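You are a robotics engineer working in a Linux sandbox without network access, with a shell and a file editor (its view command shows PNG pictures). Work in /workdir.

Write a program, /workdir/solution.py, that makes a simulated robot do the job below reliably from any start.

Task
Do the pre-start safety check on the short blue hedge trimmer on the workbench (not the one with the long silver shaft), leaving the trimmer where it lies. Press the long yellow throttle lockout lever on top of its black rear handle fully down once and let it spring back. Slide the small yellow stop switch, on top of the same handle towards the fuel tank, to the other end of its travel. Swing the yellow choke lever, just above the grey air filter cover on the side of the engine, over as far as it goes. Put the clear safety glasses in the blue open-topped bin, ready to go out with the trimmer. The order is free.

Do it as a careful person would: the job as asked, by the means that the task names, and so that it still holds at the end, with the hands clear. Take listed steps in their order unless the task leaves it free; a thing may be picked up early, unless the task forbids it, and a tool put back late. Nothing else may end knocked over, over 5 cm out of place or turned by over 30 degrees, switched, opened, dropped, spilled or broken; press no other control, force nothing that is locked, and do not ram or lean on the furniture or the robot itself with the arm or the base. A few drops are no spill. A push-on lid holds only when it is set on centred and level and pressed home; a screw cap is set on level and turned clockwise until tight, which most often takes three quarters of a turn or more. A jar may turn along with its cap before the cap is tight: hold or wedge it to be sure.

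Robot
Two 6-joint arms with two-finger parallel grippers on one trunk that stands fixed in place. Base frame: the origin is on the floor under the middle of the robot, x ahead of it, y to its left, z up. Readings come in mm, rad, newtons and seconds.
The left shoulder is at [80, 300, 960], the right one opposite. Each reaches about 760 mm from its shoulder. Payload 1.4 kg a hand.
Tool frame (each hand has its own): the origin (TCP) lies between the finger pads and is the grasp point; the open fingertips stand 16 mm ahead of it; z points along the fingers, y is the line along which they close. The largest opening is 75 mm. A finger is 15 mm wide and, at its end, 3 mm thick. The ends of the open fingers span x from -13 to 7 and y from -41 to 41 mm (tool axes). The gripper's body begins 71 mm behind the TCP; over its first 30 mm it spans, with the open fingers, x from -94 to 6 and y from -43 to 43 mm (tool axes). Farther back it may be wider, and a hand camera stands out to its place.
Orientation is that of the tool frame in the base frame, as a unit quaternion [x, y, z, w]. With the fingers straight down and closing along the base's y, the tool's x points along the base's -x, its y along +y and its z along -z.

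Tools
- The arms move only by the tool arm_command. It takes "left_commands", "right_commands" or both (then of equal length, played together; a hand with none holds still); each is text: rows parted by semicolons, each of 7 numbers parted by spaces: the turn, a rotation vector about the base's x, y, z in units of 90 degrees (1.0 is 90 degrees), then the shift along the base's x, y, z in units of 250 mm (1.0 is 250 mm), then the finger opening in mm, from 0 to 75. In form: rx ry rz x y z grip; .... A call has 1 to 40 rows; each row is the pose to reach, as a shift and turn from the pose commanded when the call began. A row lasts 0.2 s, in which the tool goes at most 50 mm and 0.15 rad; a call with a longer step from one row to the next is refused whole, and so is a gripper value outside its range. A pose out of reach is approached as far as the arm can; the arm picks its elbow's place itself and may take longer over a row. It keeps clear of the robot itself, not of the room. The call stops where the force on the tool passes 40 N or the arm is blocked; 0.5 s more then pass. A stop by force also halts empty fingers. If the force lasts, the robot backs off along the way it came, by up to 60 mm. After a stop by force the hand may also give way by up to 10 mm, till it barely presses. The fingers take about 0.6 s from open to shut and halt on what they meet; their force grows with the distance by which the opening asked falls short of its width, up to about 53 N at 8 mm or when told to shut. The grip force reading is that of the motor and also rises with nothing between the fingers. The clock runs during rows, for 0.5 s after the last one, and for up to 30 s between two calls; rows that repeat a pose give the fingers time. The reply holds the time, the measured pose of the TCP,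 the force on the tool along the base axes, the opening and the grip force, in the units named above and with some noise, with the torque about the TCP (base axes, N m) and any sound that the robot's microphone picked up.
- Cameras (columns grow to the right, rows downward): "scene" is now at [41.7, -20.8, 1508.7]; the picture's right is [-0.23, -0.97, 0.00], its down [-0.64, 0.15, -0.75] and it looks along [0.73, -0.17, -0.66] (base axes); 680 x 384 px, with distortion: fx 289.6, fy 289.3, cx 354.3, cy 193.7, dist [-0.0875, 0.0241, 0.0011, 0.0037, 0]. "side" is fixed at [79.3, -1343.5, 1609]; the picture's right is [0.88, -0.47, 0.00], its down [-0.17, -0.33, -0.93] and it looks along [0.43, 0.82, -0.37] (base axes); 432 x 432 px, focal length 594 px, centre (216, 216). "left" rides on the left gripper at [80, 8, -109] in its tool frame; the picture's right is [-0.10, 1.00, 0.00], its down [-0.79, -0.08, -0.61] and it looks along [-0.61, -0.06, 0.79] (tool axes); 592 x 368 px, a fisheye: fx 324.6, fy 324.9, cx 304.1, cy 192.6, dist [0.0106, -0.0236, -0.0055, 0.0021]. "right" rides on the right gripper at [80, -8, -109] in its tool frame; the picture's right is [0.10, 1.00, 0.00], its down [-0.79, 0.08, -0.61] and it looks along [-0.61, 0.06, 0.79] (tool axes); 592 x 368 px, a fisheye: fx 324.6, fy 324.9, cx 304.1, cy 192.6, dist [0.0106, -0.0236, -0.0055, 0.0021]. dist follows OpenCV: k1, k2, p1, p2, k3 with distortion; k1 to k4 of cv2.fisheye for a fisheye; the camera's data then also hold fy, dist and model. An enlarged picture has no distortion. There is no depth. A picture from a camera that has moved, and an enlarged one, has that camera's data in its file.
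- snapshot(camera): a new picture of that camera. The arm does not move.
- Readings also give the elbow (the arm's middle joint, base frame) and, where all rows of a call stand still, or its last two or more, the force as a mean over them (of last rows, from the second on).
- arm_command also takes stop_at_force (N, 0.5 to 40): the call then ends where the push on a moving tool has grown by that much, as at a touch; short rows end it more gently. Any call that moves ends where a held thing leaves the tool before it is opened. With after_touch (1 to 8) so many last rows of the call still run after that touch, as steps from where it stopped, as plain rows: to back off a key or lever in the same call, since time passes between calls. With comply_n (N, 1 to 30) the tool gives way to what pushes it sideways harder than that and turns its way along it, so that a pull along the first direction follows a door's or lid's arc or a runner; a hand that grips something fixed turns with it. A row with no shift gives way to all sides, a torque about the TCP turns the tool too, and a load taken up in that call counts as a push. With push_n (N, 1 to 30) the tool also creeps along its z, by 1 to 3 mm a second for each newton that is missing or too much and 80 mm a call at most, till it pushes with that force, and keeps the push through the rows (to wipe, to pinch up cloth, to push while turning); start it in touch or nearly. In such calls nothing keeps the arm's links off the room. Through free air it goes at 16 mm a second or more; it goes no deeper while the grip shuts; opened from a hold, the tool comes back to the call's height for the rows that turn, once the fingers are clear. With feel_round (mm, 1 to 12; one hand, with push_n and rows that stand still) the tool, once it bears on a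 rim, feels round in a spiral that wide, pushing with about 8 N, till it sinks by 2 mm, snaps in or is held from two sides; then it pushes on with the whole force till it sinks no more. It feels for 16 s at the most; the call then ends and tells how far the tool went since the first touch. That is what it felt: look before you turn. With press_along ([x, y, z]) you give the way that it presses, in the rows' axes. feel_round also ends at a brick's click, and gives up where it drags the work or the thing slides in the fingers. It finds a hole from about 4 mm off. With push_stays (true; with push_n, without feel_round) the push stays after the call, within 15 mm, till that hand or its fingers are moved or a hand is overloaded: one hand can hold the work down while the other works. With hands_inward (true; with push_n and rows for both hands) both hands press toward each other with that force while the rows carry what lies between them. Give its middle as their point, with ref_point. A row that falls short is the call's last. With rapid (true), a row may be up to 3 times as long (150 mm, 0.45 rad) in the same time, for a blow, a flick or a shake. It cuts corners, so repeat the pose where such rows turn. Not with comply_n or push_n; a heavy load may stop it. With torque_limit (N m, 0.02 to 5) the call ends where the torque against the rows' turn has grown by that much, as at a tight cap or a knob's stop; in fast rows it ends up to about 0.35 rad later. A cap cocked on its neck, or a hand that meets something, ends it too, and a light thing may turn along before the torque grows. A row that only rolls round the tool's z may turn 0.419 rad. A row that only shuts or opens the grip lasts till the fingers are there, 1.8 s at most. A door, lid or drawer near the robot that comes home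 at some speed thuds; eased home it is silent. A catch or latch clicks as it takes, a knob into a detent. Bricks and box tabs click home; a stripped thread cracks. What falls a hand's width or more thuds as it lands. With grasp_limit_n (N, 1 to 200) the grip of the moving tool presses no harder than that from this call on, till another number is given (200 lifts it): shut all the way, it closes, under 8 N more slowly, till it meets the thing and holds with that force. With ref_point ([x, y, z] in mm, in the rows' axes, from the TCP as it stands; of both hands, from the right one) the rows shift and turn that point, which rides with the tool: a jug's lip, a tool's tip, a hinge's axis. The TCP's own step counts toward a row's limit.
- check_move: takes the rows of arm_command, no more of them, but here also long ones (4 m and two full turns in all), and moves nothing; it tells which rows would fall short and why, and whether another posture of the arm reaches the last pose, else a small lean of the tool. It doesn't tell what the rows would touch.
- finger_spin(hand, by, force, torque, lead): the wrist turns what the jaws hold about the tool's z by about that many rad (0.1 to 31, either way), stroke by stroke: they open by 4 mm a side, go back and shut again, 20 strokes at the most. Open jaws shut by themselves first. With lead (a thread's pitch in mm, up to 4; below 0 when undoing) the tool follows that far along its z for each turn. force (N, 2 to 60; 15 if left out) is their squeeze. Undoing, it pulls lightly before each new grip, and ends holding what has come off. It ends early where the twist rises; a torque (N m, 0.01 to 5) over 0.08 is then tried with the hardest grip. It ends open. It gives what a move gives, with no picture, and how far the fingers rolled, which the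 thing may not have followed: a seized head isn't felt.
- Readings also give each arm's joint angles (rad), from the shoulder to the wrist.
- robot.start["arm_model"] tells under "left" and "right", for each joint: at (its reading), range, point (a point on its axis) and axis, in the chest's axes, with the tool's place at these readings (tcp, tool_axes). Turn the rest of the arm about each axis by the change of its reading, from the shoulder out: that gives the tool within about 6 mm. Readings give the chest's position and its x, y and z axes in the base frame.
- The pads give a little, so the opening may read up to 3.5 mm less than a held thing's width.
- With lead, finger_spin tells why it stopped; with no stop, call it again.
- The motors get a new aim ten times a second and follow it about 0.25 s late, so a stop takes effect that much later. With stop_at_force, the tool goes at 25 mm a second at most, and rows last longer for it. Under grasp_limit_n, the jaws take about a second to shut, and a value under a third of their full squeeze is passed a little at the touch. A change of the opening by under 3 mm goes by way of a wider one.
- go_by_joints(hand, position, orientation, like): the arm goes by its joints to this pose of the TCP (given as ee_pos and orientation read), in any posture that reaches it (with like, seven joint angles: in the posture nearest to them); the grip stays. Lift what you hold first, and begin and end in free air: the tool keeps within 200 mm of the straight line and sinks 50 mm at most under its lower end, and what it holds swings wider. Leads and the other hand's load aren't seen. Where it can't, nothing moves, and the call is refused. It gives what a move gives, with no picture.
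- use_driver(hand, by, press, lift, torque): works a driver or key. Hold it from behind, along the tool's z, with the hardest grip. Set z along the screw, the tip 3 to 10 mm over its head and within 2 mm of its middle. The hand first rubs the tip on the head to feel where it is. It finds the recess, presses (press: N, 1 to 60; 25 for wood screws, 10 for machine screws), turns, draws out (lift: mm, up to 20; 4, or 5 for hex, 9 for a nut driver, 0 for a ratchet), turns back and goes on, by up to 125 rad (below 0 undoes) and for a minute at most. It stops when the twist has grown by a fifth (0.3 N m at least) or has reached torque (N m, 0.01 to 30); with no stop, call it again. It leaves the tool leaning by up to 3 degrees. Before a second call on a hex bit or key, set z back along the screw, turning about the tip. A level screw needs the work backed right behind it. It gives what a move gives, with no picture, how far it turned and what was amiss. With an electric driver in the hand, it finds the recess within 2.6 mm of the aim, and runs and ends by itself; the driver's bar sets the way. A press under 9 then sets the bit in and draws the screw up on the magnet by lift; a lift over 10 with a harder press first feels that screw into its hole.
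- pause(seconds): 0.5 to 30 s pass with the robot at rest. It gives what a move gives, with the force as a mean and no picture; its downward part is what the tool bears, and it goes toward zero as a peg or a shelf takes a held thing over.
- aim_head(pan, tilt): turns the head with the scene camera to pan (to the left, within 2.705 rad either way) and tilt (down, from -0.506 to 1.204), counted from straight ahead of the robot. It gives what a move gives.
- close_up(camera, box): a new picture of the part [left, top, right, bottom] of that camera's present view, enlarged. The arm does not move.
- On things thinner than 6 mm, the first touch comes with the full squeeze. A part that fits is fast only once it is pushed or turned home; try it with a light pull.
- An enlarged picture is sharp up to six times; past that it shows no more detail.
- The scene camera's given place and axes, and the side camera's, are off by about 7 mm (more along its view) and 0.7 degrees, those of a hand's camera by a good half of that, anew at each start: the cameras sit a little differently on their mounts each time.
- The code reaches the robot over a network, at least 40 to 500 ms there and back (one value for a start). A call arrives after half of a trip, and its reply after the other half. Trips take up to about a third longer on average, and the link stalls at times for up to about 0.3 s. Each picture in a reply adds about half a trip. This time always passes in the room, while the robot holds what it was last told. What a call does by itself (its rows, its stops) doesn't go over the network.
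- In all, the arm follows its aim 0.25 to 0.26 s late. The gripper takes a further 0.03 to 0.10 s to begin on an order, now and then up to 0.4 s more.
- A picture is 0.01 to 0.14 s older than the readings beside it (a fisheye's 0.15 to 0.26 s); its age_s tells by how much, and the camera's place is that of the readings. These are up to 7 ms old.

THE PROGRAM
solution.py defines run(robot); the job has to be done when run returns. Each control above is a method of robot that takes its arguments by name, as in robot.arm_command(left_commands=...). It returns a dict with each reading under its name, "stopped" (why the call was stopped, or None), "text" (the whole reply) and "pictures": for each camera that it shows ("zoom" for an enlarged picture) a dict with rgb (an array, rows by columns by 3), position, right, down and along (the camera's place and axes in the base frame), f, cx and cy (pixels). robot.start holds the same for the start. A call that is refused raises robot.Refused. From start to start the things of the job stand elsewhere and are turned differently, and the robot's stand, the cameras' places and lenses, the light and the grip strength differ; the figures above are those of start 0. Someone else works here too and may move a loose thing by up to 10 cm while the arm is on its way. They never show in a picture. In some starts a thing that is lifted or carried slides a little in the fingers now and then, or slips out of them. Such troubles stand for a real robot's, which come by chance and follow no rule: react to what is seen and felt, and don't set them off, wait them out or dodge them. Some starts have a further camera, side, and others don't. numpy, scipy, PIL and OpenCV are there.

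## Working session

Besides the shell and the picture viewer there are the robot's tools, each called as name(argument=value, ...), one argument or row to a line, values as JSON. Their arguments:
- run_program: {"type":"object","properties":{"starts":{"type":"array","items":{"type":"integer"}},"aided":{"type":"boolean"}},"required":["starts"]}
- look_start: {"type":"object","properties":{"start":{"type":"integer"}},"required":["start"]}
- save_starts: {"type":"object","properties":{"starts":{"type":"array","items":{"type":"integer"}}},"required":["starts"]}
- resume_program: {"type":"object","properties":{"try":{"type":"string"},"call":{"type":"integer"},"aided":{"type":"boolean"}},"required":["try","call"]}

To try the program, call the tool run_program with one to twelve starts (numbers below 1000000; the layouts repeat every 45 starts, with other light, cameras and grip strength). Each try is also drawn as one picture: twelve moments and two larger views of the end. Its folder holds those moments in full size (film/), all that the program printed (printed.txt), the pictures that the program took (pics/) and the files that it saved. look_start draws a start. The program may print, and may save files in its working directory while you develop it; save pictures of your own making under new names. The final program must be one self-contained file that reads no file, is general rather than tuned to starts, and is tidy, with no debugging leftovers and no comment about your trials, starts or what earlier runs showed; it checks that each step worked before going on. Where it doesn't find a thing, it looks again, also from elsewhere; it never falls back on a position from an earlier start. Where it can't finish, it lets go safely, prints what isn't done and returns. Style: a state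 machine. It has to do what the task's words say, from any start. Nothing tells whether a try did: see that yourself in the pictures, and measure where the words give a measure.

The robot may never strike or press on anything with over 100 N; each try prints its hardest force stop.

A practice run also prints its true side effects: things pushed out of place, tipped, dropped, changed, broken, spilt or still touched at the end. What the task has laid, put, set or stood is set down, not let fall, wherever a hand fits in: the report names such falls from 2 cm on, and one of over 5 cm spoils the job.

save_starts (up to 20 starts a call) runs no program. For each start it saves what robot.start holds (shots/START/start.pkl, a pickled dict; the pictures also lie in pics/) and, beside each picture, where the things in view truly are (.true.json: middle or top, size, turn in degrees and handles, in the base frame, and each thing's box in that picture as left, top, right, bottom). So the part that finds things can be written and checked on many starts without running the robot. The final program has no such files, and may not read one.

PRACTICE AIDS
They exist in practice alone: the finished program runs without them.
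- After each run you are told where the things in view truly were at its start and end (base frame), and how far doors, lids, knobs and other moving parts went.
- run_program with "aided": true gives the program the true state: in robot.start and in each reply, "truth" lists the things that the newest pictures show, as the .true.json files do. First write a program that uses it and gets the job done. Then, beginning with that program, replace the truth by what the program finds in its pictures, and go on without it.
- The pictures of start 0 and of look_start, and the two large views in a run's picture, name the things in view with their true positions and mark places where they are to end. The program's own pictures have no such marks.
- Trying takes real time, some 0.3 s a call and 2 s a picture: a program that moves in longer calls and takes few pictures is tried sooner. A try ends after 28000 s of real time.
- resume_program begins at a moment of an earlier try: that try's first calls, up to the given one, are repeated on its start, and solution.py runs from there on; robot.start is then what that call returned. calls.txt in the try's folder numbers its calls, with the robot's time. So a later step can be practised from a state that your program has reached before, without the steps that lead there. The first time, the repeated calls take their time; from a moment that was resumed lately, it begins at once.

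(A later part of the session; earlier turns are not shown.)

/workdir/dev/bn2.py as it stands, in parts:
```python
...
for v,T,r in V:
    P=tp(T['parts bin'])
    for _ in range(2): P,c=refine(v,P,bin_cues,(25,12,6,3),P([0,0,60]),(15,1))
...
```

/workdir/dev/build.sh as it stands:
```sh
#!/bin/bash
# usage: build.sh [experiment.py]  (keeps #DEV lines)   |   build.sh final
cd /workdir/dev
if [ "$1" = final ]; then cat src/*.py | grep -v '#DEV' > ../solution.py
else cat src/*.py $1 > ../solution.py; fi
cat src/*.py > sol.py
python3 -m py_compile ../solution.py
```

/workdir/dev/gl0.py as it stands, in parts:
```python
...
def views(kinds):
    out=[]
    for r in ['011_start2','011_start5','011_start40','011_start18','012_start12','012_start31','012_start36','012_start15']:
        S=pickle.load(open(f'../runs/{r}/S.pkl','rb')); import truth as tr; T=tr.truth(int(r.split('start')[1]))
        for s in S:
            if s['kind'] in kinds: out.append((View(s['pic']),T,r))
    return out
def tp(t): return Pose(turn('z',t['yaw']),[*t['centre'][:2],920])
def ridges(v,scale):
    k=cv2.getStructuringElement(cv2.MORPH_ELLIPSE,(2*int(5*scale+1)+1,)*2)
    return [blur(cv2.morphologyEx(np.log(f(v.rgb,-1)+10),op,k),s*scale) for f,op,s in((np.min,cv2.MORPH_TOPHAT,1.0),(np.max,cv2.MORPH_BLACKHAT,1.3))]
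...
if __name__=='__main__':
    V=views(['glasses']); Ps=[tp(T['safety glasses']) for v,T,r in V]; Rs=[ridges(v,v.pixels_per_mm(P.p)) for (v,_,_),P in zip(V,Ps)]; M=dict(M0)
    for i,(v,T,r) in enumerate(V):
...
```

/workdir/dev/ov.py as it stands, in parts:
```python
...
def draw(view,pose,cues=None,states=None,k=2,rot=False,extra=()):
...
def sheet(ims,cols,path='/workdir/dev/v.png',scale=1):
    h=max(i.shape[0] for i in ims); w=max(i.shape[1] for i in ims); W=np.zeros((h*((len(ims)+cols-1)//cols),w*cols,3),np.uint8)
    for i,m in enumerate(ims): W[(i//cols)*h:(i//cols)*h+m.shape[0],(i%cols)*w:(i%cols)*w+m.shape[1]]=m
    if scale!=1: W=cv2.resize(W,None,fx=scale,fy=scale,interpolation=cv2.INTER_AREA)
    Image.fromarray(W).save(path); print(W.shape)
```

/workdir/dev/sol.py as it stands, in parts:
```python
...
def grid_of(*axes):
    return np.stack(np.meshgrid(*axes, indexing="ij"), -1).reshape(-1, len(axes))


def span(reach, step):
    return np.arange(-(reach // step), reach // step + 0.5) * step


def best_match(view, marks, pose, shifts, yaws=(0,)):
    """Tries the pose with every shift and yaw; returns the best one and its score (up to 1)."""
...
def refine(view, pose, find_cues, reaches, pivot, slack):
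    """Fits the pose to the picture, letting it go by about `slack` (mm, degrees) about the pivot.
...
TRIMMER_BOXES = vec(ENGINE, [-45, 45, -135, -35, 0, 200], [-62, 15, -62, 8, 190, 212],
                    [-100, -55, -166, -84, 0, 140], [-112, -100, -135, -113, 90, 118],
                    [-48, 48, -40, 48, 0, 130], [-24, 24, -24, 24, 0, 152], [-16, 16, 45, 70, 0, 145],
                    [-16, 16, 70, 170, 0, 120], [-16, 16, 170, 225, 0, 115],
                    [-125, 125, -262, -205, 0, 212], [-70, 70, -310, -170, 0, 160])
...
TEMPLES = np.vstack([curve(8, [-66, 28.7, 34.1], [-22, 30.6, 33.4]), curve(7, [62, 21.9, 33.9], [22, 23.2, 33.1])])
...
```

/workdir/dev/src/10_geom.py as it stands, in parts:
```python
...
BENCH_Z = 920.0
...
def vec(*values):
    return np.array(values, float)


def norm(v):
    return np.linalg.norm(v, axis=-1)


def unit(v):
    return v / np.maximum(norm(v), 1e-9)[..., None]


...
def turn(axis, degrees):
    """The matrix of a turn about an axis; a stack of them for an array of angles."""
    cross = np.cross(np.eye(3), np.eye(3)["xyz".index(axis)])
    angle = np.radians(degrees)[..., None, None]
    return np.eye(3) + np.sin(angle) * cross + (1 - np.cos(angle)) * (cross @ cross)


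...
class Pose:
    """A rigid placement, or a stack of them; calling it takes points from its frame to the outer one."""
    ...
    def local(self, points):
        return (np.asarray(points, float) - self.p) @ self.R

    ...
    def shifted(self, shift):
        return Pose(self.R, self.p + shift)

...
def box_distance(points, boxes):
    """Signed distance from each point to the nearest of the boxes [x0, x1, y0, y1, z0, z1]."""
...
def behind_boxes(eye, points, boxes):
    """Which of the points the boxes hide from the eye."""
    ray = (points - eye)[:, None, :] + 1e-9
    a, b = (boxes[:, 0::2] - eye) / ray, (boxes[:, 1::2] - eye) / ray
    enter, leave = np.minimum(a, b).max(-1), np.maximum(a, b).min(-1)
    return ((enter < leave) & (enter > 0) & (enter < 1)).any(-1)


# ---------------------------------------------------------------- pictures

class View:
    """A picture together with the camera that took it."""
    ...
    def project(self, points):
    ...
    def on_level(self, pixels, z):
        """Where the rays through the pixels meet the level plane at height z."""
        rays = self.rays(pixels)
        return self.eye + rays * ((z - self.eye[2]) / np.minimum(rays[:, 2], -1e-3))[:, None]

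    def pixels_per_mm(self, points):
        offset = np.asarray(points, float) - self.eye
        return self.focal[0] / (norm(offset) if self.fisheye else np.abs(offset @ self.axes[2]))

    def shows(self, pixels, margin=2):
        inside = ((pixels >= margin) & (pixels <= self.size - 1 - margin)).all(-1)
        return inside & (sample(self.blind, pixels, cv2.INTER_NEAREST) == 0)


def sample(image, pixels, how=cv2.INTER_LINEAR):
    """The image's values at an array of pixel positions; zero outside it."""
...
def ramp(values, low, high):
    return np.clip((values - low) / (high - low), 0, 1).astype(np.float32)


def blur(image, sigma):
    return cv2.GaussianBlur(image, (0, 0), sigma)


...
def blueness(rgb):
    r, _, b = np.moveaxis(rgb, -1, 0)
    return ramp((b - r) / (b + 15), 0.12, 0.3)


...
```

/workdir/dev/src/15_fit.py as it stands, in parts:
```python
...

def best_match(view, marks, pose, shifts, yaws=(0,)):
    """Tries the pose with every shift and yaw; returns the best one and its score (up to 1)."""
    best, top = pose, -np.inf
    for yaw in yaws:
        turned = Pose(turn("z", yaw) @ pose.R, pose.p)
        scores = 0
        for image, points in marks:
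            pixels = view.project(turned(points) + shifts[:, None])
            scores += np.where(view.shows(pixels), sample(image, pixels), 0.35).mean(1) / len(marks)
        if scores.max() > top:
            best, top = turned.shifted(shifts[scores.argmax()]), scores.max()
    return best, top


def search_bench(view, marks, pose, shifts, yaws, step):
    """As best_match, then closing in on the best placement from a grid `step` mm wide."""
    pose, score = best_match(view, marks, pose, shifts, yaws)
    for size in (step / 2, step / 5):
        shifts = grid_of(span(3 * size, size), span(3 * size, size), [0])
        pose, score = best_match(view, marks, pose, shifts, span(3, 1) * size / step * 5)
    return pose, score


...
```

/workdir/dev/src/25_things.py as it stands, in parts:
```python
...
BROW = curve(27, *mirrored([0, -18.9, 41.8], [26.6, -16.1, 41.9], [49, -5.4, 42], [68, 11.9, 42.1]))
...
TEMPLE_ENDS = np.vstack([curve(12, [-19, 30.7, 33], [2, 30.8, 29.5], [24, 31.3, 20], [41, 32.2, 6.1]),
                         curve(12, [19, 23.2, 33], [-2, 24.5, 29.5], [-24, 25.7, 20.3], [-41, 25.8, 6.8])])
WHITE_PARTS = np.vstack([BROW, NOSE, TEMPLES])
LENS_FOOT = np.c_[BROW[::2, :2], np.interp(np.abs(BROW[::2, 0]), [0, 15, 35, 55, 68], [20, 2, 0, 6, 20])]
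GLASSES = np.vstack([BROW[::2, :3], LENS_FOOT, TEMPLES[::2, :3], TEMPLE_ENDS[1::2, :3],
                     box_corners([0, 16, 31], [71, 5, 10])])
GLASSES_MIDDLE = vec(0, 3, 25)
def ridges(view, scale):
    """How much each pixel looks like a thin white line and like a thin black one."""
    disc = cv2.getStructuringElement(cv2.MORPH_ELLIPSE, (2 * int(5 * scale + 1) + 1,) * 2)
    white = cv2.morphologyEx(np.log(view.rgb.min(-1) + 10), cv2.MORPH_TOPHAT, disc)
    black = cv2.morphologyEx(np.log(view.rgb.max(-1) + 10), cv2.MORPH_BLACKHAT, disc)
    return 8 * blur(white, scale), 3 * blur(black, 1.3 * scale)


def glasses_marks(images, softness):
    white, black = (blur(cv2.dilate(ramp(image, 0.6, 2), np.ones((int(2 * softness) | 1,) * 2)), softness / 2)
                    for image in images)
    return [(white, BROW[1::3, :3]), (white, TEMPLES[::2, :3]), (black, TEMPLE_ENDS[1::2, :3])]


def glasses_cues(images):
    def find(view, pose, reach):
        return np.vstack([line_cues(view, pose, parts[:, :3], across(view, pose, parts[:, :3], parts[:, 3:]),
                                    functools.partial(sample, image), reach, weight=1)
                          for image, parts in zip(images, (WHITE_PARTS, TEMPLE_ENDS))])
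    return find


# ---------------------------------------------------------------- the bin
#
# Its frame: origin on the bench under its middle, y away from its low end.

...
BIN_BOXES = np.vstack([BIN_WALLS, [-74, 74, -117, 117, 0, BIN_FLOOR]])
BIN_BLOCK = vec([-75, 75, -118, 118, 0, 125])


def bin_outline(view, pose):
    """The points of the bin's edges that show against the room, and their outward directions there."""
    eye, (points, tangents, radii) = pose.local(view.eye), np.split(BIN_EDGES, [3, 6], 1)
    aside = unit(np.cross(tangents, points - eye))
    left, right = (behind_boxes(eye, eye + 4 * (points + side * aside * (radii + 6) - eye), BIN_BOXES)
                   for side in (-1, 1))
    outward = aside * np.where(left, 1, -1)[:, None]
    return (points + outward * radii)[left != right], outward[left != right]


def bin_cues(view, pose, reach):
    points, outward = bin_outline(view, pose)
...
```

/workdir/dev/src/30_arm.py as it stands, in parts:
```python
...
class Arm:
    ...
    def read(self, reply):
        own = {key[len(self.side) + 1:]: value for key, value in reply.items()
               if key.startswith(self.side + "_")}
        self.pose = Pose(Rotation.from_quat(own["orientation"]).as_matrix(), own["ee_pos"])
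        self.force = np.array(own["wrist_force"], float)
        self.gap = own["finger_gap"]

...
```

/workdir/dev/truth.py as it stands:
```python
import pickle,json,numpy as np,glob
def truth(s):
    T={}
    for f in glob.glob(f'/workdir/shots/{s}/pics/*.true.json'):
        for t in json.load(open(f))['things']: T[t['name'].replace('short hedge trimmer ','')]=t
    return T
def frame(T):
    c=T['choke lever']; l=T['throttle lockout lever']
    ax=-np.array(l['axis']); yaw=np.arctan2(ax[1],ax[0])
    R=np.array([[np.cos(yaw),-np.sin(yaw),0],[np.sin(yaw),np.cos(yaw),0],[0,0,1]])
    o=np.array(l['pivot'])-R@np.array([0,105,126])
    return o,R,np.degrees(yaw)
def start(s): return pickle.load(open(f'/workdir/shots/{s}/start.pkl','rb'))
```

View /workdir/dev/v.png

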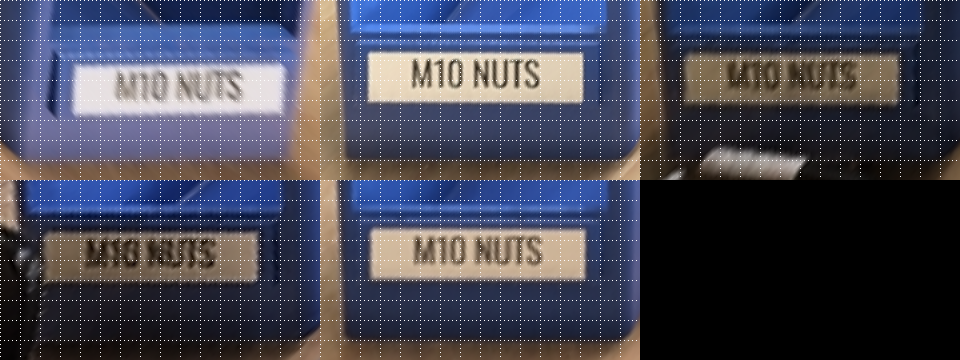

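```bash
cd /workdir/dev && python3 - <<'E'
p='src/25_things.py'; s=open(p).read()
s=s.replace("BIN_BLOCK = vec([-75, 75, -118, 118, 0, 125])\n","""BIN_BLOCK = vec([-75, 75, -118, 118, 0, 125])
BIN_LABEL = vec([-53, 53, -119, -117, 29, 54])
BIN_MIDDLE = vec(0, 0, 62)


def bin_marks(view, pose, blue, spacing):
    \"\"\"Where the bin should look blue from here, and where, round it and on its label, it should not.\"\"\"
    eye = pose.local(view.eye)
    points = grid_of(span(190, spacing), span(190, spacing), [0]) @ view.facing(pose(BIN_MIDDLE))
    points = pose.local(pose(BIN_MIDDLE) + points[norm(points) < 190])
    beyond = eye + 4 * (points - eye)
    inside = behind_boxes(eye, beyond, BIN_BOXES) & ~(behind_boxes(eye, beyond, BIN_LABEL) & (eye[1] < BIN_LABEL[0, 2]))
    return [(blue, points[inside]), (1 - blue, points[~inside])]
""")
s+='''

def search_bin(view, trimmer):
    """Tries the bin's shape on each blue patch within reach; returns the best pose and its score."""
    blue = blueness(view.rgb)
    _, _, stats, middles = cv2.connectedComponentsWithStats((blue > 0.5).astype(np.uint8))
    fits = [(None, 0)]
    for area, middle in zip(stats[1:, cv2.CC_STAT_AREA], middles[1:]):
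        place = view.on_level(middle, BENCH_Z + BIN_MIDDLE[2])[0]
        if (area > 6000 * view.pixels_per_mm(place) ** 2 and norm(place[:2]) < 1200
                and box_distance(trimmer.local(place), TRIMMER_BOXES) > 0):
            for yaw in range(0, 360, 12):
                pose = Pose(turn("z", yaw), place - BIN_MIDDLE)
                fits.append(best_match(view, bin_marks(view, pose, blue, 14), pose,
                                       grid_of(span(60, 12), span(60, 12), [0])))
    return max(fits, key=lambda fit: fit[1])


def fit_bin(view, pose, slack):
    """Returns the bin's pose and the share of its outline that agrees with the picture."""
    for _ in range(2):
        pose, agreeing = refine(view, pose, bin_cues, (25, 12, 6, 3), pose(BIN_MIDDLE), slack)
    return pose, len(agreeing) / max(30, view.shows(view.project(pose(bin_outline(view, pose)[0]))).sum())
'''
open(p,'w').write(s)
p='src/10_geom.py'; s=open(p).read()
s=s.replace('''    def pixels_per_mm(self''','''    def facing(self, point):
        """The camera's axes, turned to look at the point."""
        along = unit(point - self.eye)
        right = unit(np.cross(self.axes[1], along))
        return np.array([right, np.cross(along, right), along])

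    def pixels_per_mm(self''')
open(p,'w').write(s)
E
./build.sh && cat > bn3.py <<'E'
from gl0 import *
import truth as tr,time
def rep(v,T,r):
    t0=time.time(); o,R,_=tr.frame(T); P,sc=search_bin(v,Pose(R,o)); B=tp(T['parts bin'])
    print(r,round(sc,2),None if P is None else ((P.p-B.p).round(),round((P.yaw-B.yaw+90)%360-90)),round(time.time()-t0,1),end=' | ')
    return P
for v,T,r in views(['scene','area','bin']):
    P=rep(v,T,r); B=tp(T['parts bin'])
    if P is not None and not v.dist.any():
        for flip in (0,180):
            Q,share=fit_bin(v,Pose(turn('z',flip)@P.R,P.p),(15,1)); sc=best_match(v,bin_marks(v,Q,blueness(v.rgb),3),Q,np.zeros((1,3)))[1]
            print(round((Q.yaw-B.yaw+90)%360-90,1),(Q.p-B.p).round(),round(share,2),round(sc,4),end=' ; ')
    print()
for s in range(45): rep(View(tr.start(s)['pictures']['scene']),tr.truth(s),s)
E
python3 bn3.py
```

```text
011_start2 0.97 (array([ -4., -11.,   0.]), 4) 0.3 | 
011_start2 0.88 (array([ 7., -2.,  0.]), 184) 0.2 | 182.9 [ 2. -6. -2.] 0.57 0.877 ; 0.6 [-5. -6.  1.] 0.83 0.8821 ; 
011_start5 0.95 (array([ -3., -18.,   0.]), 0) 0.3 | 
011_start5 0.91 (array([ -5., -21.,   0.]), 0) 0.2 | -0.8 [ -7. -12.  -4.] 0.7 0.9185 ; 179.3 [ -6. -12.  -4.] 0.57 0.8896 ; 
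011_start40 0.96 (array([10., -6.,  0.]), 0) 0.3 | 
011_start40 0.92 (array([17., -6.,  0.]), 0) 0.2 | -0.9 [ 7. -0.  4.] 0.85 0.9187 ; 179.2 [ 7. -1.  4.] 0.64 0.8926 ; 
011_start18 0.96 (array([26., -3.,  0.]), 2) 0.3 | 
011_start18 0.87 (array([24., -4.,  0.]), 2) 0.2 | 0.1 [ 5. -4. 13.] 0.87 0.8774 ; 179.7 [ 5. -4. 14.] 0.66 0.8326 ; 
012_start12 0.95 (array([ 2., 10.,  0.]), 0) 0.3 | 
012_start12 0.93 (array([-1., 10.,  0.]), 0) 0.3 | -0.5 [ 9. -2. -8.] 0.72 0.9513 ; 179.3 [10. -2. -8.] 0.53 0.9107 ; 
012_start31 0.96 (array([  7., -13.,   0.]), 5) 0.3 | 
012_start31 0.93 (array([  5., -15.,   0.]), 5) 0.3 | 0.1 [  7. -15.  -1.] 0.77 0.942 ; 180.6 [  6. -14.  -0.] 0.57 0.9011 ; 
012_start36 0.96 (array([17., -9.,  0.]), 2) 0.3 | 
012_start36 0.91 (array([14.,  2.,  0.]), 2) 0.3 | -0.4 [ 8. -1.  3.] 0.9 0.9254 ; 179.3 [ 9. -2.  4.] 0.7 0.8702 ; 
012_start15 0.83 (array([ 53., -53.,   0.]), 260) 0.3 | 
012_start15 0.81 (array([ 50., -54.,   0.]), 260) 0.3 | 261.3 [ 42. -44.   2.] 0.3 0.8018 ; 80.6 [ 43. -30.  23.] 0.1 0.7168 ; 
0 0.9 (array([-12., -15.,   0.]), 0) 0.3 | 1 0.84 (array([32., -4.,  0.]), 10) 0.3 | 2 0.73 (array([  7., -13.,   0.]), 4) 0.3 | 3 0.94 (array([16.,  0.,  0.]), 0) 0.3 | 4 0.9 (array([13., -8.,  0.]), -4) 0.3 | 5 0.83 (array([ -5., -19.,   0.]), 0) 0.3 | 6 0.7 (array([ 96., -80.,   0.]), -15) 0.3 | 7 0.82 (array([72., -4.,  0.]), 97) 0.3 | 8 0.95 (array([31.,  2.,  0.]), 5) 0.3 | 9 0.83 (array([ 89., -32.,   0.]), 107) 0.3 | 10 0.89 (array([135., -58.,   0.]), 182) 0.3 | 11 0.81 (array([143., -81.,   0.]), 152) 0.3 | 12 0.88 (array([ 36., -37.,   0.]), -60) 0.3 | 13 0.89 (array([14., -3.,  0.]), -6) 0.3 | 14 0.87 (array([ 43., -52.,   0.]), 161) 0.3 | 15 0.97 (array([-0., -1.,  0.]), -4) 0.3 | 16 0.93 (array([ 10., -10.,   0.]), -4) 0.3 | 17 0.85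 (array([ 73., -46.,   0.]), 159) 0.3 | 18 0.96 (array([27., -3.,  0.]), 2) 0.3 | 19 0.95 (array([1., 4., 0.]), 0) 0.3 | 20 0.88 (array([ 53., -37.,   0.]), 178) 0.3 | 21 0.82 (array([ 56., -60.,   0.]), 178) 0.3 | 22 0.79 (array([100., -93.,   0.]), 43) 0.3 | 23 0.9 (array([15., -6.,  0.]), -1) 0.3 | 24 0.85 (array([ 17., -25.,   0.]), 15) 0.3 | 25 0.91 (array([ 16., -13.,   0.]), -3) 0.3 | 26 0.9 (array([ 48., -38.,   0.]), 84) 0.3 | 27 0.85 (array([111., -58.,   0.]), 166) 0.3 | 28 0.9 (array([-2., -9.,  0.]), -1) 0.3 | 29 0.92 (array([-4.,  5.,  0.]), 2) 0.3 | 30 0.91 (array([15., -8.,  0.]), 0) 0.3 | 31 0.91 (array([ 52., -40.,   0.]), 161) 0.3 | 32 0.94 (array([-1.,  4.,  0.]), -1) 0.3 | 33 0.86 (array([ 1., -6.,  0.]), -11) 0.3 | 34 0.91 (array([108., -91.,   0.]), 186) 0.3 | 35 0.87 (array([ 23., -35.,   0.]), 2) 0.3 | 36 0.94 (array([25.,  1.,  0.]), 2) 0.3 | 37 0.96 (array([21., -1.,  0.]), -5) 0.3 | 38 0.93 (array([7., 2., 0.]), -4) 0.3 | 39 0.91 (array([ -7., -10.,   0.]), -4) 0.3 | 40 0.89 (array([ 53., -13.,   0.]), 60) 0.3 | 41 0.95 (array([5., 1., 0.]), -2) 0.3 | 42 0.8 (array([109., -79.,   0.]), 175) 0.3 | 43 0.8 (array([69., -5.,  0.]), 90) 0.3 | 44 0.9 (array([ 14., -21.,   0.]), 6) 0.3 | 
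```

```bash
cd /workdir/dev && cat >> src/25_things.py <<'E'
E
python3 - <<'E'
p='/workdir/dev/src/25_things.py'; s=open(p).read()
s=s.replace('''

# ---------------------------------------------------------------- the bin''','''

def fit_glasses(view, pose, shifts, yaws, slack):
    """Searches the shifts and yaws, then fits; returns the pose and the share of the frame that agrees."""
    scale = view.pixels_per_mm(pose(GLASSES_MIDDLE))
    images = ridges(view, scale)
    pose = best_match(view, glasses_marks(images, 4 * scale), pose, shifts, yaws)[0]
    pose, agreeing = refine(view, pose, glasses_cues(images), (8, 5, 3, 2), pose(GLASSES_MIDDLE), slack)
    lines = np.vstack([WHITE_PARTS, TEMPLE_ENDS])[:, :3]
    return pose, len(agreeing) / max(30, view.shows(view.project(pose(lines))).sum())


# ---------------------------------------------------------------- the bin''')
open(p,'w').write(s)
E
./build.sh && cat > gl1.py <<'E'
from gl0 import *
import time
ims=[]
for v,T,r in views(['area','all','glasses']):
    t0=time.time(); c=v.on_level(v.size/2,920)[0]; G=tp(T['safety glasses'])
    sh=grid_of(span(400,6),span(400,6),[0]); sh=sh[v.shows(v.project(c+sh+[0,0,25]),10)]
    P,share=fit_glasses(v,Pose(np.eye(3),c),sh,range(0,360,8),(8,2))
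    print(r,bool(v.shows(v.project(G(GLASSES))).all()),round(v.pixels_per_mm(c),1),len(sh),(P.p-G.p).round(),round((P.yaw-G.yaw+90)%360-90),round(share,2),round(time.time()-t0,1))
E
python3 gl1.py
```

```text
011_start2 False 1.0 11719 [239. 239.   1.] 74 0.29 1.2
011_start2 True 2.4 1501 [-6. -6. -3.] 1 0.92 0.2
011_start5 False 1.0 10292 [241. 186.  -0.] 229 0.41 1.0
011_start5 True 2.2 1568 [-12.  -2.   2.] -1 0.89 0.2
011_start40 False 1.0 10606 [108. 295.   3.] 50 0.29 1.0
011_start40 True 2.0 2125 [2. 3. 5.] 1 0.9 0.2
011_start18 False 1.0 11627 [209. 278.  -2.] 100 0.29 1.1
011_start18 True 2.5 1327 [ 1. -1.  7.] 1 0.96 0.2
012_start12 False 0.9 11860 [231. 272.   2.] -39 0.33 1.1
012_start12 True 0.8 13172 [225. 282.   0.] -21 0.26 1.2
012_start12 True 2.3 1606 [ 4.  4. -3.] 0 0.84 0.2
012_start31 False 0.9 13642 [279. 301.  -2.] 254 0.4 1.3
012_start31 True 0.8 14358 [284. 298.   1.] 257 0.33 1.4
012_start31 True 2.3 1677 [  1. -11.  -0.] 0 0.88 0.2
012_start36 False 0.9 13610 [479. 191.  -4.] 249 0.23 1.3
012_start36 True 0.8 14038 [429. 165.  -4.] 167 0.42 1.4
012_start36 True 2.3 1538 [4. 3. 6.] 0 0.9 0.2
012_start15 False 0.9 12838 [307. -75.  -4.] 96 0.42 1.3
012_start15 True 0.8 13596 [309. -79.  -7.] 92 0.41 1.3
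012_start15 True 2.3 1664 [127.   9.  -1.] 209 0.19 0.2
```

```bash
cd /workdir/dev && python3 - <<'E'
p='/workdir/dev/src/25_things.py'; s=open(p).read()
s=s.replace('''    return [(white, BROW[1::3, :3])''','''    white, black = (image - blur(image, 5 * softness) for image in (white, black))
    return [(white, BROW[1::3, :3])''')
open(p,'w').write(s)
E
./build.sh && cat > gl1.py <<'E'
from gl0 import *
import time,truth as tr
ims=[]
for v,T,r in views(['area','all']):
    t0=time.time(); c=v.on_level(v.size/2,920)[0]; G=tp(T['safety glasses']); o,R,_=tr.frame(T); TP=Pose(R,o)
    sh=grid_of(span(400,6),span(400,6),[0]); sh=sh[v.shows(v.project(c+sh+[0,0,25]),10)]
    for ex in (0,1):
        if ex: sh=sh[~behind_boxes(TP.local(v.eye),TP.local(c+sh+[0,0,25]),TRIMMER_BOXES)]
        P,share=fit_glasses(v,Pose(np.eye(3),c),sh,range(0,360,8),(8,2))
        print(r,bool(v.shows(v.project(G(GLASSES))).all()),(P.p-G.p).round(),round((P.yaw-G.yaw+90)%360-90),round(share,2),round(time.time()-t0,1),end=' | ')
    print()
    if v.shows(v.project(G(GLASSES))).all():
        I=ridges(v,v.pixels_per_mm(c)); M=glasses_marks(I,4*v.pixels_per_mm(c))
        ims+=[np.dstack([ramp(I[0],0,3),ramp(I[1],0,3),0*I[0]])*255,np.dstack([ramp(M[0][0],0,1),ramp(M[2][0],0,1),0*I[0]])*255]
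sheet(ims[:6],2)
E
python3 gl1.py
```

```text
011_start2 False [629. 623.   2.] 155 0.44 1.1 | 011_start2 False [629. 623.   2.] 155 0.44 1.7 | 
011_start5 False [-18.  33.  -2.] 194 0.27 1.1 | 011_start5 False [-18.  33.  -2.] 194 0.27 1.6 | 
011_start40 False [309.  99.  -1.] 188 0.15 1.0 | 011_start40 False [472. 596.  -0.] -53 0.23 1.6 | 
011_start18 False [584. 500.  -3.] 186 0.16 1.2 | 011_start18 False [584. 500.  -3.] 186 0.16 1.8 | 
012_start12 False [206. -16.   4.] -13 0.35 1.3 | 012_start12 False [589. 521.   1.] 251 0.29 1.9 | 
012_start12 True [ 145. -369.   -3.] 9 0.27 1.3 | 012_start12 True [ 145. -369.   -3.] 9 0.27 2.2 | 
012_start31 False [227. 410.   0.] 118 0.34 1.3 | 012_start31 False [710. -23.  -1.] 7 0.31 2.0 | 
012_start31 True [  1. -11.   0.] 0 0.86 1.4 | 012_start31 True [  1. -11.   0.] 0 0.86 2.4 | 
012_start36 False [731. 487.   1.] 177 0.42 1.4 | 012_start36 False [731. 487.   1.] 177 0.42 2.3 | 
012_start36 True [5. 4. 5.] 0 0.95 1.4 | 012_start36 True [5. 4. 5.] 0 0.95 2.3 | 
012_start15 False [ 728. -335.   -3.] -77 0.27 1.1 | 012_start15 False [ 728. -335.   -3.] -77 0.27 1.9 | 
012_start15 True [ -69. -226.   -1.] -90 0.4 1.2 | 012_start15 True [ -69. -226.   -1.] -90 0.4 2.0 | 
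(1155, 1360, 3)
```

View /workdir/dev/v.png

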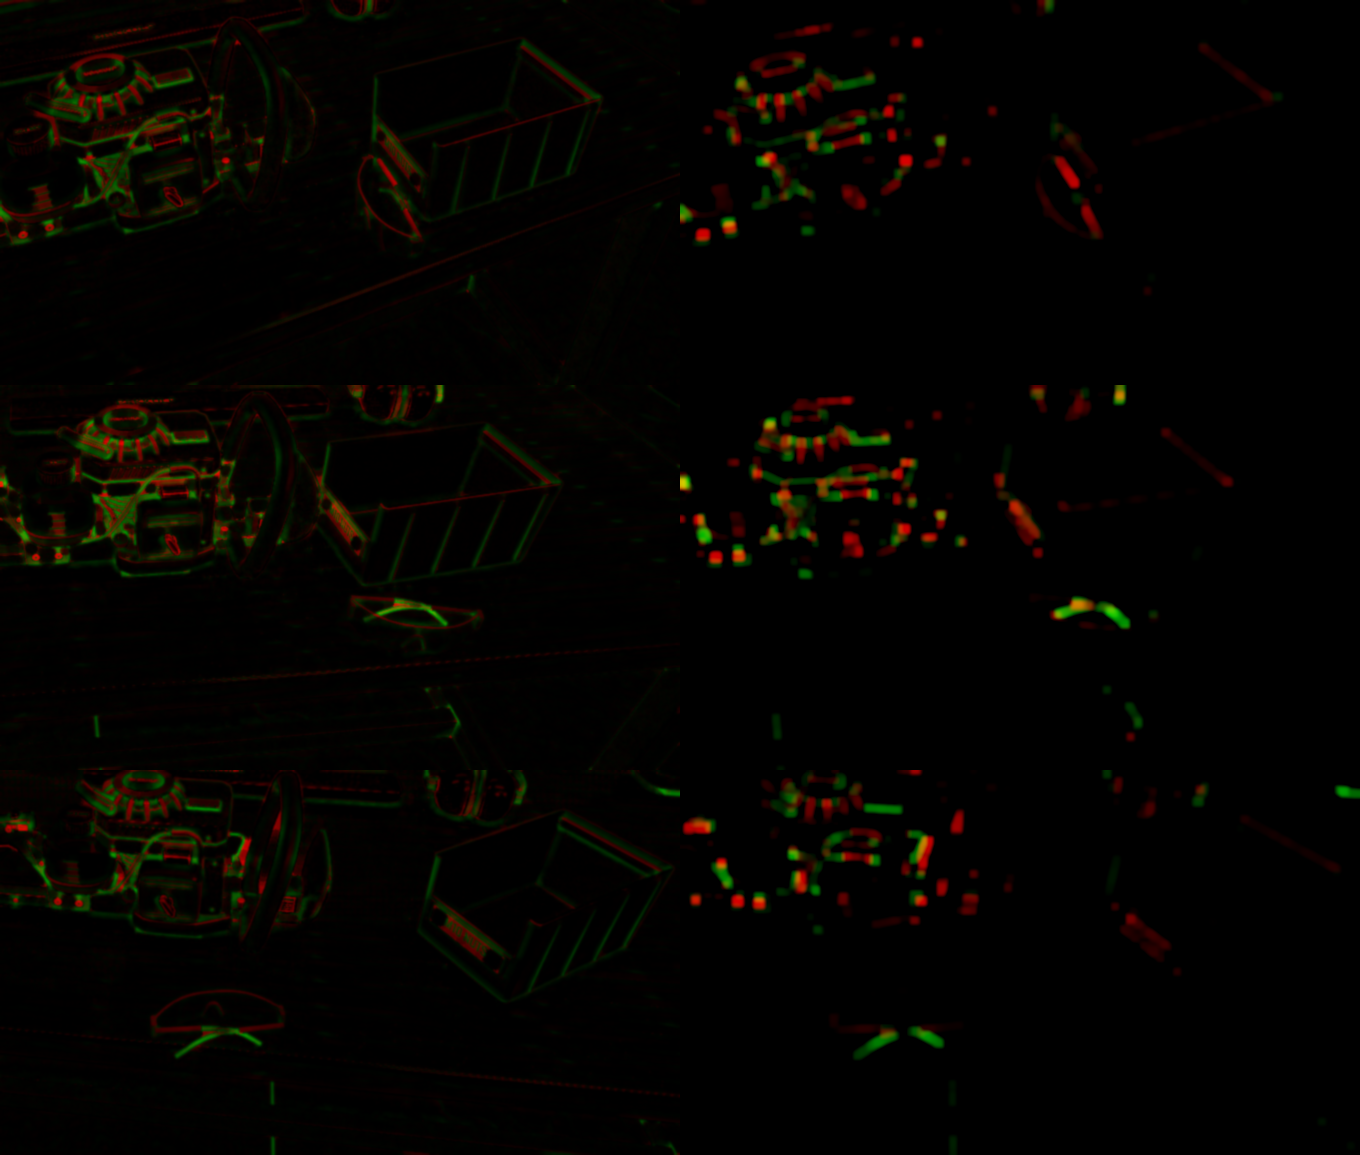

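```bash
cd /workdir/dev && python3 - <<'E'
p='/workdir/dev/src/25_things.py'; s=open(p).read()
s=s.replace('ramp(image, 0.6, 2)','ramp(image, 0.4, 1.1)')
a=s.index('def fit_glasses'); b=s.index('# ---------------------------------------------------------------- the bin')
s=s[:a]+'''def fit_glasses(view, guesses, shifts, yaws, slack):
    """Searches round each guess and fits the likeliest; returns the best pose and the share that agrees."""
    scale = np.median([view.pixels_per_mm(guess(GLASSES_MIDDLE)) for guess in guesses])
    images = ridges(view, scale)
    marks, fits = glasses_marks(images, 4 * scale), []
    matches = sorted((best_match(view, marks, guess, shifts, yaws) for guess in guesses), key=lambda match: -match[1])
    for pose, _ in matches[:12]:
        pose, agreeing = refine(view, pose, glasses_cues(images), (8, 5, 3, 2), pose(GLASSES_MIDDLE), slack)
        fits.append((pose, len(agreeing) / max(30, view.shows(view.project(pose(GLASSES_LINES))).sum())))
    return max(fits, key=lambda fit: fit[1])


'''+s[b:]
s=s.replace("LENS_FOOT =","GLASSES_LINES = np.vstack([WHITE_PARTS, TEMPLE_ENDS])[:, :3]\nLENS_FOOT =")
open(p,'w').write(s)
p='/workdir/dev/src/15_fit.py'; s=open(p).read()
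print(s[s.index('def best_match'):s.index('def search_bench')])
E
sed -i 's/sample(image, pixels), 0.35)/sample(image, pixels), 0.2)/' src/15_fit.py
./build.sh && cat > gl1.py <<'E'
from gl0 import *
import time,truth as tr
for v,T,r in views(['area','all']):
    t0=time.time(); c=v.on_level(v.size/2,920)[0]; G=tp(T['safety glasses']); o,R,_=tr.frame(T); TP=Pose(R,o)
    sh=c+grid_of(span(400,90),span(400,90),[0]); sh=sh[v.shows(v.project(sh+[0,0,25]),10)]
    P,share=fit_glasses(v,[Pose(np.eye(3),p) for p in sh],grid_of(span(45,6),span(45,6),[0]),range(0,360,8),(8,2))
    print(r,len(sh),bool(v.shows(v.project(G(GLASSES))).all()),(P.p-G.p).round(),round((P.yaw-G.yaw+90)%360-90),round(share,2),round(time.time()-t0,1))
E
python3 gl1.py
```

```text
def best_match(view, marks, pose, shifts, yaws=(0,)):
    """Tries the pose with every shift and yaw; returns the best one and its score (up to 1)."""
    best, top = pose, -np.inf
    for yaw in yaws:
        turned = Pose(turn("z", yaw) @ pose.R, pose.p)
        scores = 0
        for image, points in marks:
            pixels = view.project(turned(points) + shifts[:, None])
            scores += np.where(view.shows(pixels), sample(image, pixels), 0.35).mean(1) / len(marks)
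        if scores.max() > top:
            best, top = turned.shifted(shifts[scores.argmax()]), scores.max()
    return best, top



011_start2 50 False [413. 288.  -1.] -13 0.38 1.4
011_start5 47 False [212. 291.   3.] 91 0.38 1.3
011_start40 47 False [ 93. 440.   0.] 222 0.34 1.3
011_start18 52 False [249. 178.  -6.] -76 0.33 1.4
012_start12 54 False [177. 387.  -1.] 202 0.36 1.4
012_start12 61 True [  22. -152.  -12.] -46 0.32 1.6
012_start31 65 False [209. 405.   0.] 112 0.42 1.8
012_start31 66 True [ -0. -10.   1.] 0 0.85 1.9
012_start36 63 False [388. -75.  -5.] 64 0.3 1.7
012_start36 64 True [5. 4. 5.] 0 0.95 1.9
012_start15 55 False [ 511. -477.    0.] 209 0.41 1.6
012_start15 62 True [ -67. -231.   -6.] -90 0.4 1.8
```

```bash
cd /workdir/dev && cat > gl2.py <<'E'
from gl0 import *
v,T,r=views(['area'])[0]; G=tp(T['safety glasses'])
P,share=fit_glasses(v,[G],grid_of(span(20,2),span(20,2),[0]),span(8,4),(8,2)); print(P.p-G.p,P.yaw-G.yaw,share)
sc=v.pixels_per_mm(G.p); I=ridges(v,sc); M=glasses_marks(I,4*sc); print(sc,[best_match(v,[m],P,np.zeros((1,3)))[1] for m in M])
Q,s=best_match(v,M,G,grid_of(span(45,6),span(45,6),[0]),range(0,360,8)); print(Q.p-G.p,Q.yaw-G.yaw,s)
sheet([draw(v,P,glasses_cues(I)(v,P,2),k=5,extra=[(P(GLASSES_LINES),(255,0,0))])[700:1400,1600:2400],cv2.resize(np.dstack([ramp(I[0],0,2),ramp(I[1],0,2),0*I[0]])*255,None,fx=5,fy=5)[700:1400,1600:2400]],2)
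E
python3 gl2.py
```

```text
[ 3.03908205  3.97279024 -1.86649062] -0.23813506905887039 0.7671232876712328
0.8373545747733085 [np.float32(0.44784772), np.float32(0.5869567), np.float32(0.20767987)]
[0. 6. 0.] 0.0 0.40921363
(700, 1600, 3)
```

View /workdir/dev/v.png

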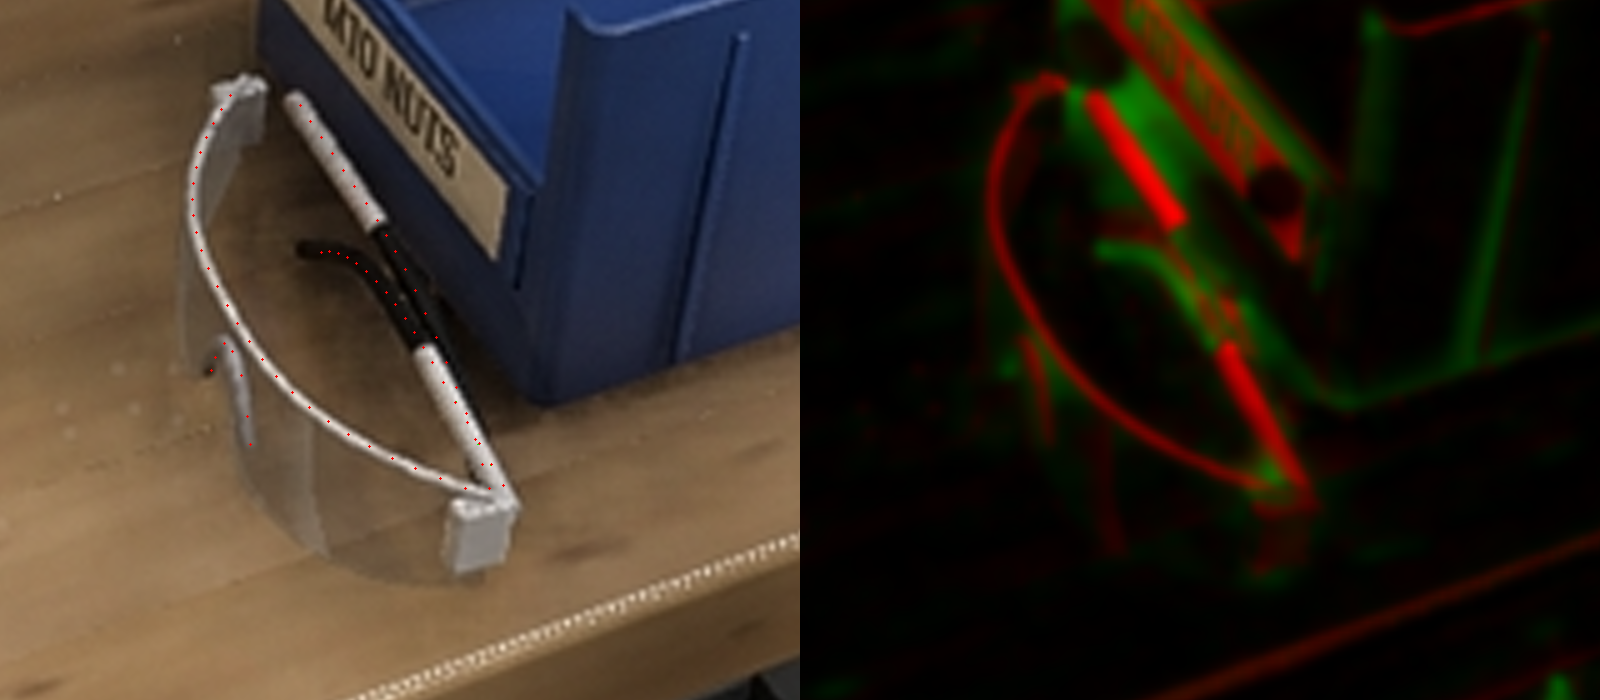

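```bash
cd /workdir/dev && cat > gl2.py <<'E'
from gl0 import *
for v,T,r in views(['area']):
    G=tp(T['safety glasses']); c=v.on_level(v.size/2,920)[0]
    sh=c+grid_of(span(400,90),span(400,90),[0]); sh=sh[v.shows(v.project(sh+[0,0,25]),10)]
    sc=np.median(v.pixels_per_mm(sh)); I=ridges(v,sc); M=glasses_marks(I,4*sc)
    m=sorted((best_match(v,M,Pose(np.eye(3),p),grid_of(span(45,6),span(45,6),[0]),range(0,360,8)) for p in sh),key=lambda m:-m[1])
    print(r,sc,c-G.p,[(round(float(s),2),round(norm(P.p-G.p)),round(P.yaw-G.yaw)) for P,s in m[:16]])
E
python3 gl2.py
```

```text
012_start12 0.7424421044014073 [62.9162453  23.44595099  0.        ] [(0.41, 6, 2), (0.3, 399, -254), (0.28, 408, -246), (0.26, 49, -182), (0.26, 489, -38), (0.25, 287, -254), (0.24, 460, -118), (0.24, 420, -150), (0.23, 409, -150), (0.22, 508, -342), (0.22, 336, -326), (0.21, 428, -254), (0.21, 447, -326), (0.2, 221, -206), (0.2, 258, -142), (0.2, 292, -118)]
012_start31 0.7343981501817323 [113.65746599  30.70314212   0.        ] [(0.41, 11, -1), (0.38, 17, -1), (0.38, 475, 31), (0.37, 488, 7), (0.34, 564, 71), (0.32, 451, 119), (0.3, 412, 255), (0.27, 568, 63), (0.27, 548, 271), (0.27, 605, 71), (0.26, 366, 71), (0.26, 242, -73), (0.26, 521, -49), (0.25, 353, 79), (0.24, 443, -73), (0.23, 221, 63)]
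012_start36 0.7318513945766516 [ 135.05679692 -148.36292061    0.        ] [(0.37, 12, 1), (0.31, 324, -119), (0.29, 505, -87), (0.29, 503, -263), (0.28, 46, -183), (0.28, 310, 65), (0.27, 451, -191), (0.27, 366, -103), (0.26, 292, 49), (0.26, 289, -111), (0.25, 290, -135), (0.24, 48, -183), (0.24, 213, 73), (0.23, 501, -39), (0.22, 265, -103), (0.21, 476, 17)]
012_start15 0.7433316519420523 [ -11.66615938 -159.55058255    0.        ] [(0.38, 418, -151), (0.3, 287, 105), (0.29, 315, -47), (0.26, 287, 81), (0.26, 289, -175), (0.24, 279, -111), (0.23, 326, 113), (0.23, 452, -79), (0.23, 294, 121), (0.22, 163, 73), (0.21, 308, -151), (0.21, 443, 137), (0.2, 186, -191), (0.2, 572, 49), (0.2, 321, -87), (0.2, 637, -175)]
```

```bash
cd /workdir/dev && python3 - <<'E'
p='/workdir/dev/src/25_things.py'; s=open(p).read()
s=s.replace('''    for pose, _ in matches[:12]:
        pose, agreeing = refine(view, pose, glasses_cues(images), (8, 5, 3, 2), pose(GLASSES_MIDDLE), slack)
''','''    sharp = glasses_marks(images, 1.5 * scale)
    for pose, _ in matches[:8]:
        pose = best_match(view, sharp, pose, grid_of(span(7, 1.4), span(7, 1.4), [0]) @ view.facing(pose.p), span(6, 2))[0]
        pose, agreeing = refine(view, pose, glasses_cues(images), (4, 3, 2), pose(GLASSES_MIDDLE), slack)
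''')
open(p,'w').write(s)
E
./build.sh; python3 gl1.py; cat > gl2.py <<'E'
from gl0 import *
v,T,r=views(['area'])[0]; G=tp(T['safety glasses'])
for sc in (.7,.74,.8,.84,1):
    I=ridges(v,sc)
    for d in ([3,4,0],[0,6,0],[6,0,0]):
        P,a=refine(v,G.shifted(d),glasses_cues(I),(4,3,2),G(GLASSES_MIDDLE),(8,2)); print(sc,len(a),(P.p-G.p).round(),end=' | ')
    print()
E
python3 gl2.py
```

```text
011_start2 50 False [286.  22.   8.] 77 0.38 1.5
011_start5 47 False [215. 294.   3.] 94 0.41 1.4
011_start40 47 False [443. 631.   3.] 20 0.28 1.4
011_start18 52 False [136.  83.   1.] 100 0.38 1.6
012_start12 54 False [174. 383.  -2.] 197 0.4 1.7
012_start12 61 True [  10. -143.   -2.] -39 0.44 1.9
012_start31 65 False [217. 411.   8.] 119 0.4 2.0
012_start31 66 True [  0. -10.   1.] 0 0.85 2.0
012_start36 63 False [400. -77. -12.] 63 0.32 1.9
012_start36 64 True [5. 4. 5.] -1 0.95 2.0
012_start15 55 False [ 510. -477.    1.] 209 0.41 1.8
012_start15 62 True [ -56. -265.    7.] 265 0.4 2.0
0.7 15 [ 2.  4. -2.] | 0.7 13 [-1.  5. -1.] | 0.7 14 [ 4.  3. -3.] | 
0.74 14 [ 1.  4. -2.] | 0.74 13 [-1.  5. -1.] | 0.74 14 [ 4.  3. -4.] | 
0.8 14 [ 1.  4. -2.] | 0.8 13 [-1.  5. -0.] | 0.8 14 [ 5.  3. -3.] | 
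0.84 14 [ 1.  4. -2.] | 0.84 13 [-1.  5. -0.] | 0.84 14 [ 5.  3. -3.] | 
1 15 [ 3.  5. -1.] | 1 15 [1. 6. 1.] | 1 15 [ 5.  3. -3.] | 
```

```bash
cd /workdir/dev && sed -i 's/^def ridges(v,scale)/def ridges0(v,scale)/' gl0.py && cat > gl2.py <<'E'
from gl0 import *
def marks(images,softness,lo,hi,lob,hib,sur):
    white, black = (blur(cv2.dilate(ramp(image, *r), np.ones((int(2 * softness) | 1,) * 2)), softness / 2) for image,r in zip(images,((lo,hi),(lob,hib))))
    white, black = (image - sur*blur(image, 5 * softness) for image in (white, black))
    return [(white, BROW[1::3, :3]), (white, TEMPLES[::2, :3]), (black, TEMPLE_ENDS[1::2, :3])]
ims=[]
for v,T,r in views(['area'])[:3]:
    G=tp(T['safety glasses']); c=v.on_level(v.size/2,920)[0]
    sh=c+grid_of(span(400,90),span(400,90),[0]); sh=sh[v.shows(v.project(sh+[0,0,25]),10)]
    sc=np.median(v.pixels_per_mm(sh)); I=ridges(v,sc)
    print(r,[np.percentile(sample(i,v.project(G(p[:,:3])+[3,0,0])),[50,90]).round(1) for i,p in((I[0],BROW),(I[0],TEMPLES),(I[1],TEMPLE_ENDS))])
    ims+=[np.dstack([ramp(I[0],0,4),ramp(I[1],0,4),0*I[0]])*255]
    for par in [(.4,1.1,.4,1.1,1),(.6,2,.6,2,1),(1,2.5,1,2.5,1),(1,4,1,3,1),(1,2.5,1,2.5,1.5)]:
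        M=marks(I,4*sc,*par)
        m=sorted((best_match(v,M,Pose(np.eye(3),p),grid_of(span(45,6),span(45,6),[0]),range(0,360,8)) for p in sh),key=lambda m:-m[1])
        print('  ',par,[(round(float(s),2),'*' if norm(P.p-G.p)<20 and abs((P.yaw-G.yaw+180)%360-180)<9 else '') for P,s in m[:9]])
sheet(ims,2)
E
python3 gl2.py
```

```text
012_start12 [array([0.7, 3.3]), array([1.1, 2.1]), array([0.6, 1.4])]
   (0.4, 1.1, 0.4, 1.1, 1) [(0.44, ''), (0.41, ''), (0.41, ''), (0.41, ''), (0.36, '*'), (0.35, ''), (0.34, ''), (0.33, ''), (0.32, '')]
   (0.6, 2, 0.6, 2, 1) [(0.45, '*'), (0.36, ''), (0.34, ''), (0.33, ''), (0.32, ''), (0.31, ''), (0.3, ''), (0.29, ''), (0.29, '')]
   (1, 2.5, 1, 2.5, 1) [(0.45, '*'), (0.34, ''), (0.34, ''), (0.3, ''), (0.3, ''), (0.29, ''), (0.29, ''), (0.29, ''), (0.28, '')]
   (1, 4, 1, 3, 1) [(0.45, '*'), (0.32, ''), (0.32, ''), (0.28, ''), (0.27, ''), (0.27, ''), (0.27, ''), (0.26, ''), (0.25, '')]
   (1, 2.5, 1, 2.5, 1.5) [(0.28, '*'), (0.27, ''), (0.21, ''), (0.2, ''), (0.2, ''), (0.2, ''), (0.2, ''), (0.2, ''), (0.19, '')]
012_start31 [array([1.1, 5.2]), array([5.1, 6.4]), array([2. , 3.8])]
   (0.4, 1.1, 0.4, 1.1, 1) [(0.44, ''), (0.42, '*'), (0.42, '*'), (0.42, ''), (0.42, ''), (0.41, ''), (0.4, ''), (0.4, ''), (0.39, '')]
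   (0.6, 2, 0.6, 2, 1) [(0.54, '*'), (0.52, '*'), (0.37, ''), (0.36, ''), (0.36, ''), (0.36, ''), (0.35, ''), (0.35, ''), (0.34, '')]
   (1, 2.5, 1, 2.5, 1) [(0.58, '*'), (0.56, '*'), (0.38, ''), (0.34, ''), (0.33, ''), (0.32, ''), (0.31, ''), (0.31, ''), (0.31, '')]
   (1, 4, 1, 3, 1) [(0.61, '*'), (0.57, '*'), (0.36, ''), (0.32, ''), (0.32, ''), (0.3, ''), (0.3, ''), (0.3, ''), (0.29, '')]
   (1, 2.5, 1, 2.5, 1.5) [(0.39, '*'), (0.36, '*'), (0.22, ''), (0.2, ''), (0.2, ''), (0.2, ''), (0.2, ''), (0.2, ''), (0.2, '')]
012_start36 [array([0.1, 0.5]), array([0.2, 0.4]), array([0.3, 2.3])]
   (0.4, 1.1, 0.4, 1.1, 1) [(0.58, '*'), (0.38, ''), (0.38, ''), (0.36, ''), (0.35, ''), (0.35, ''), (0.34, ''), (0.34, ''), (0.34, '')]
   (0.6, 2, 0.6, 2, 1) [(0.63, '*'), (0.37, ''), (0.35, ''), (0.34, ''), (0.32, ''), (0.32, ''), (0.32, ''), (0.31, ''), (0.31, '')]
   (1, 2.5, 1, 2.5, 1) [(0.65, '*'), (0.37, ''), (0.34, ''), (0.31, ''), (0.31, ''), (0.31, ''), (0.3, ''), (0.3, ''), (0.29, '')]
   (1, 4, 1, 3, 1) [(0.65, '*'), (0.36, ''), (0.32, ''), (0.32, ''), (0.31, ''), (0.31, ''), (0.3, ''), (0.3, ''), (0.29, '')]
   (1, 2.5, 1, 2.5, 1.5) [(0.49, '*'), (0.23, ''), (0.22, ''), (0.21, ''), (0.2, ''), (0.2, ''), (0.18, ''), (0.18, ''), (0.17, '')]
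(770, 1360, 3)
```

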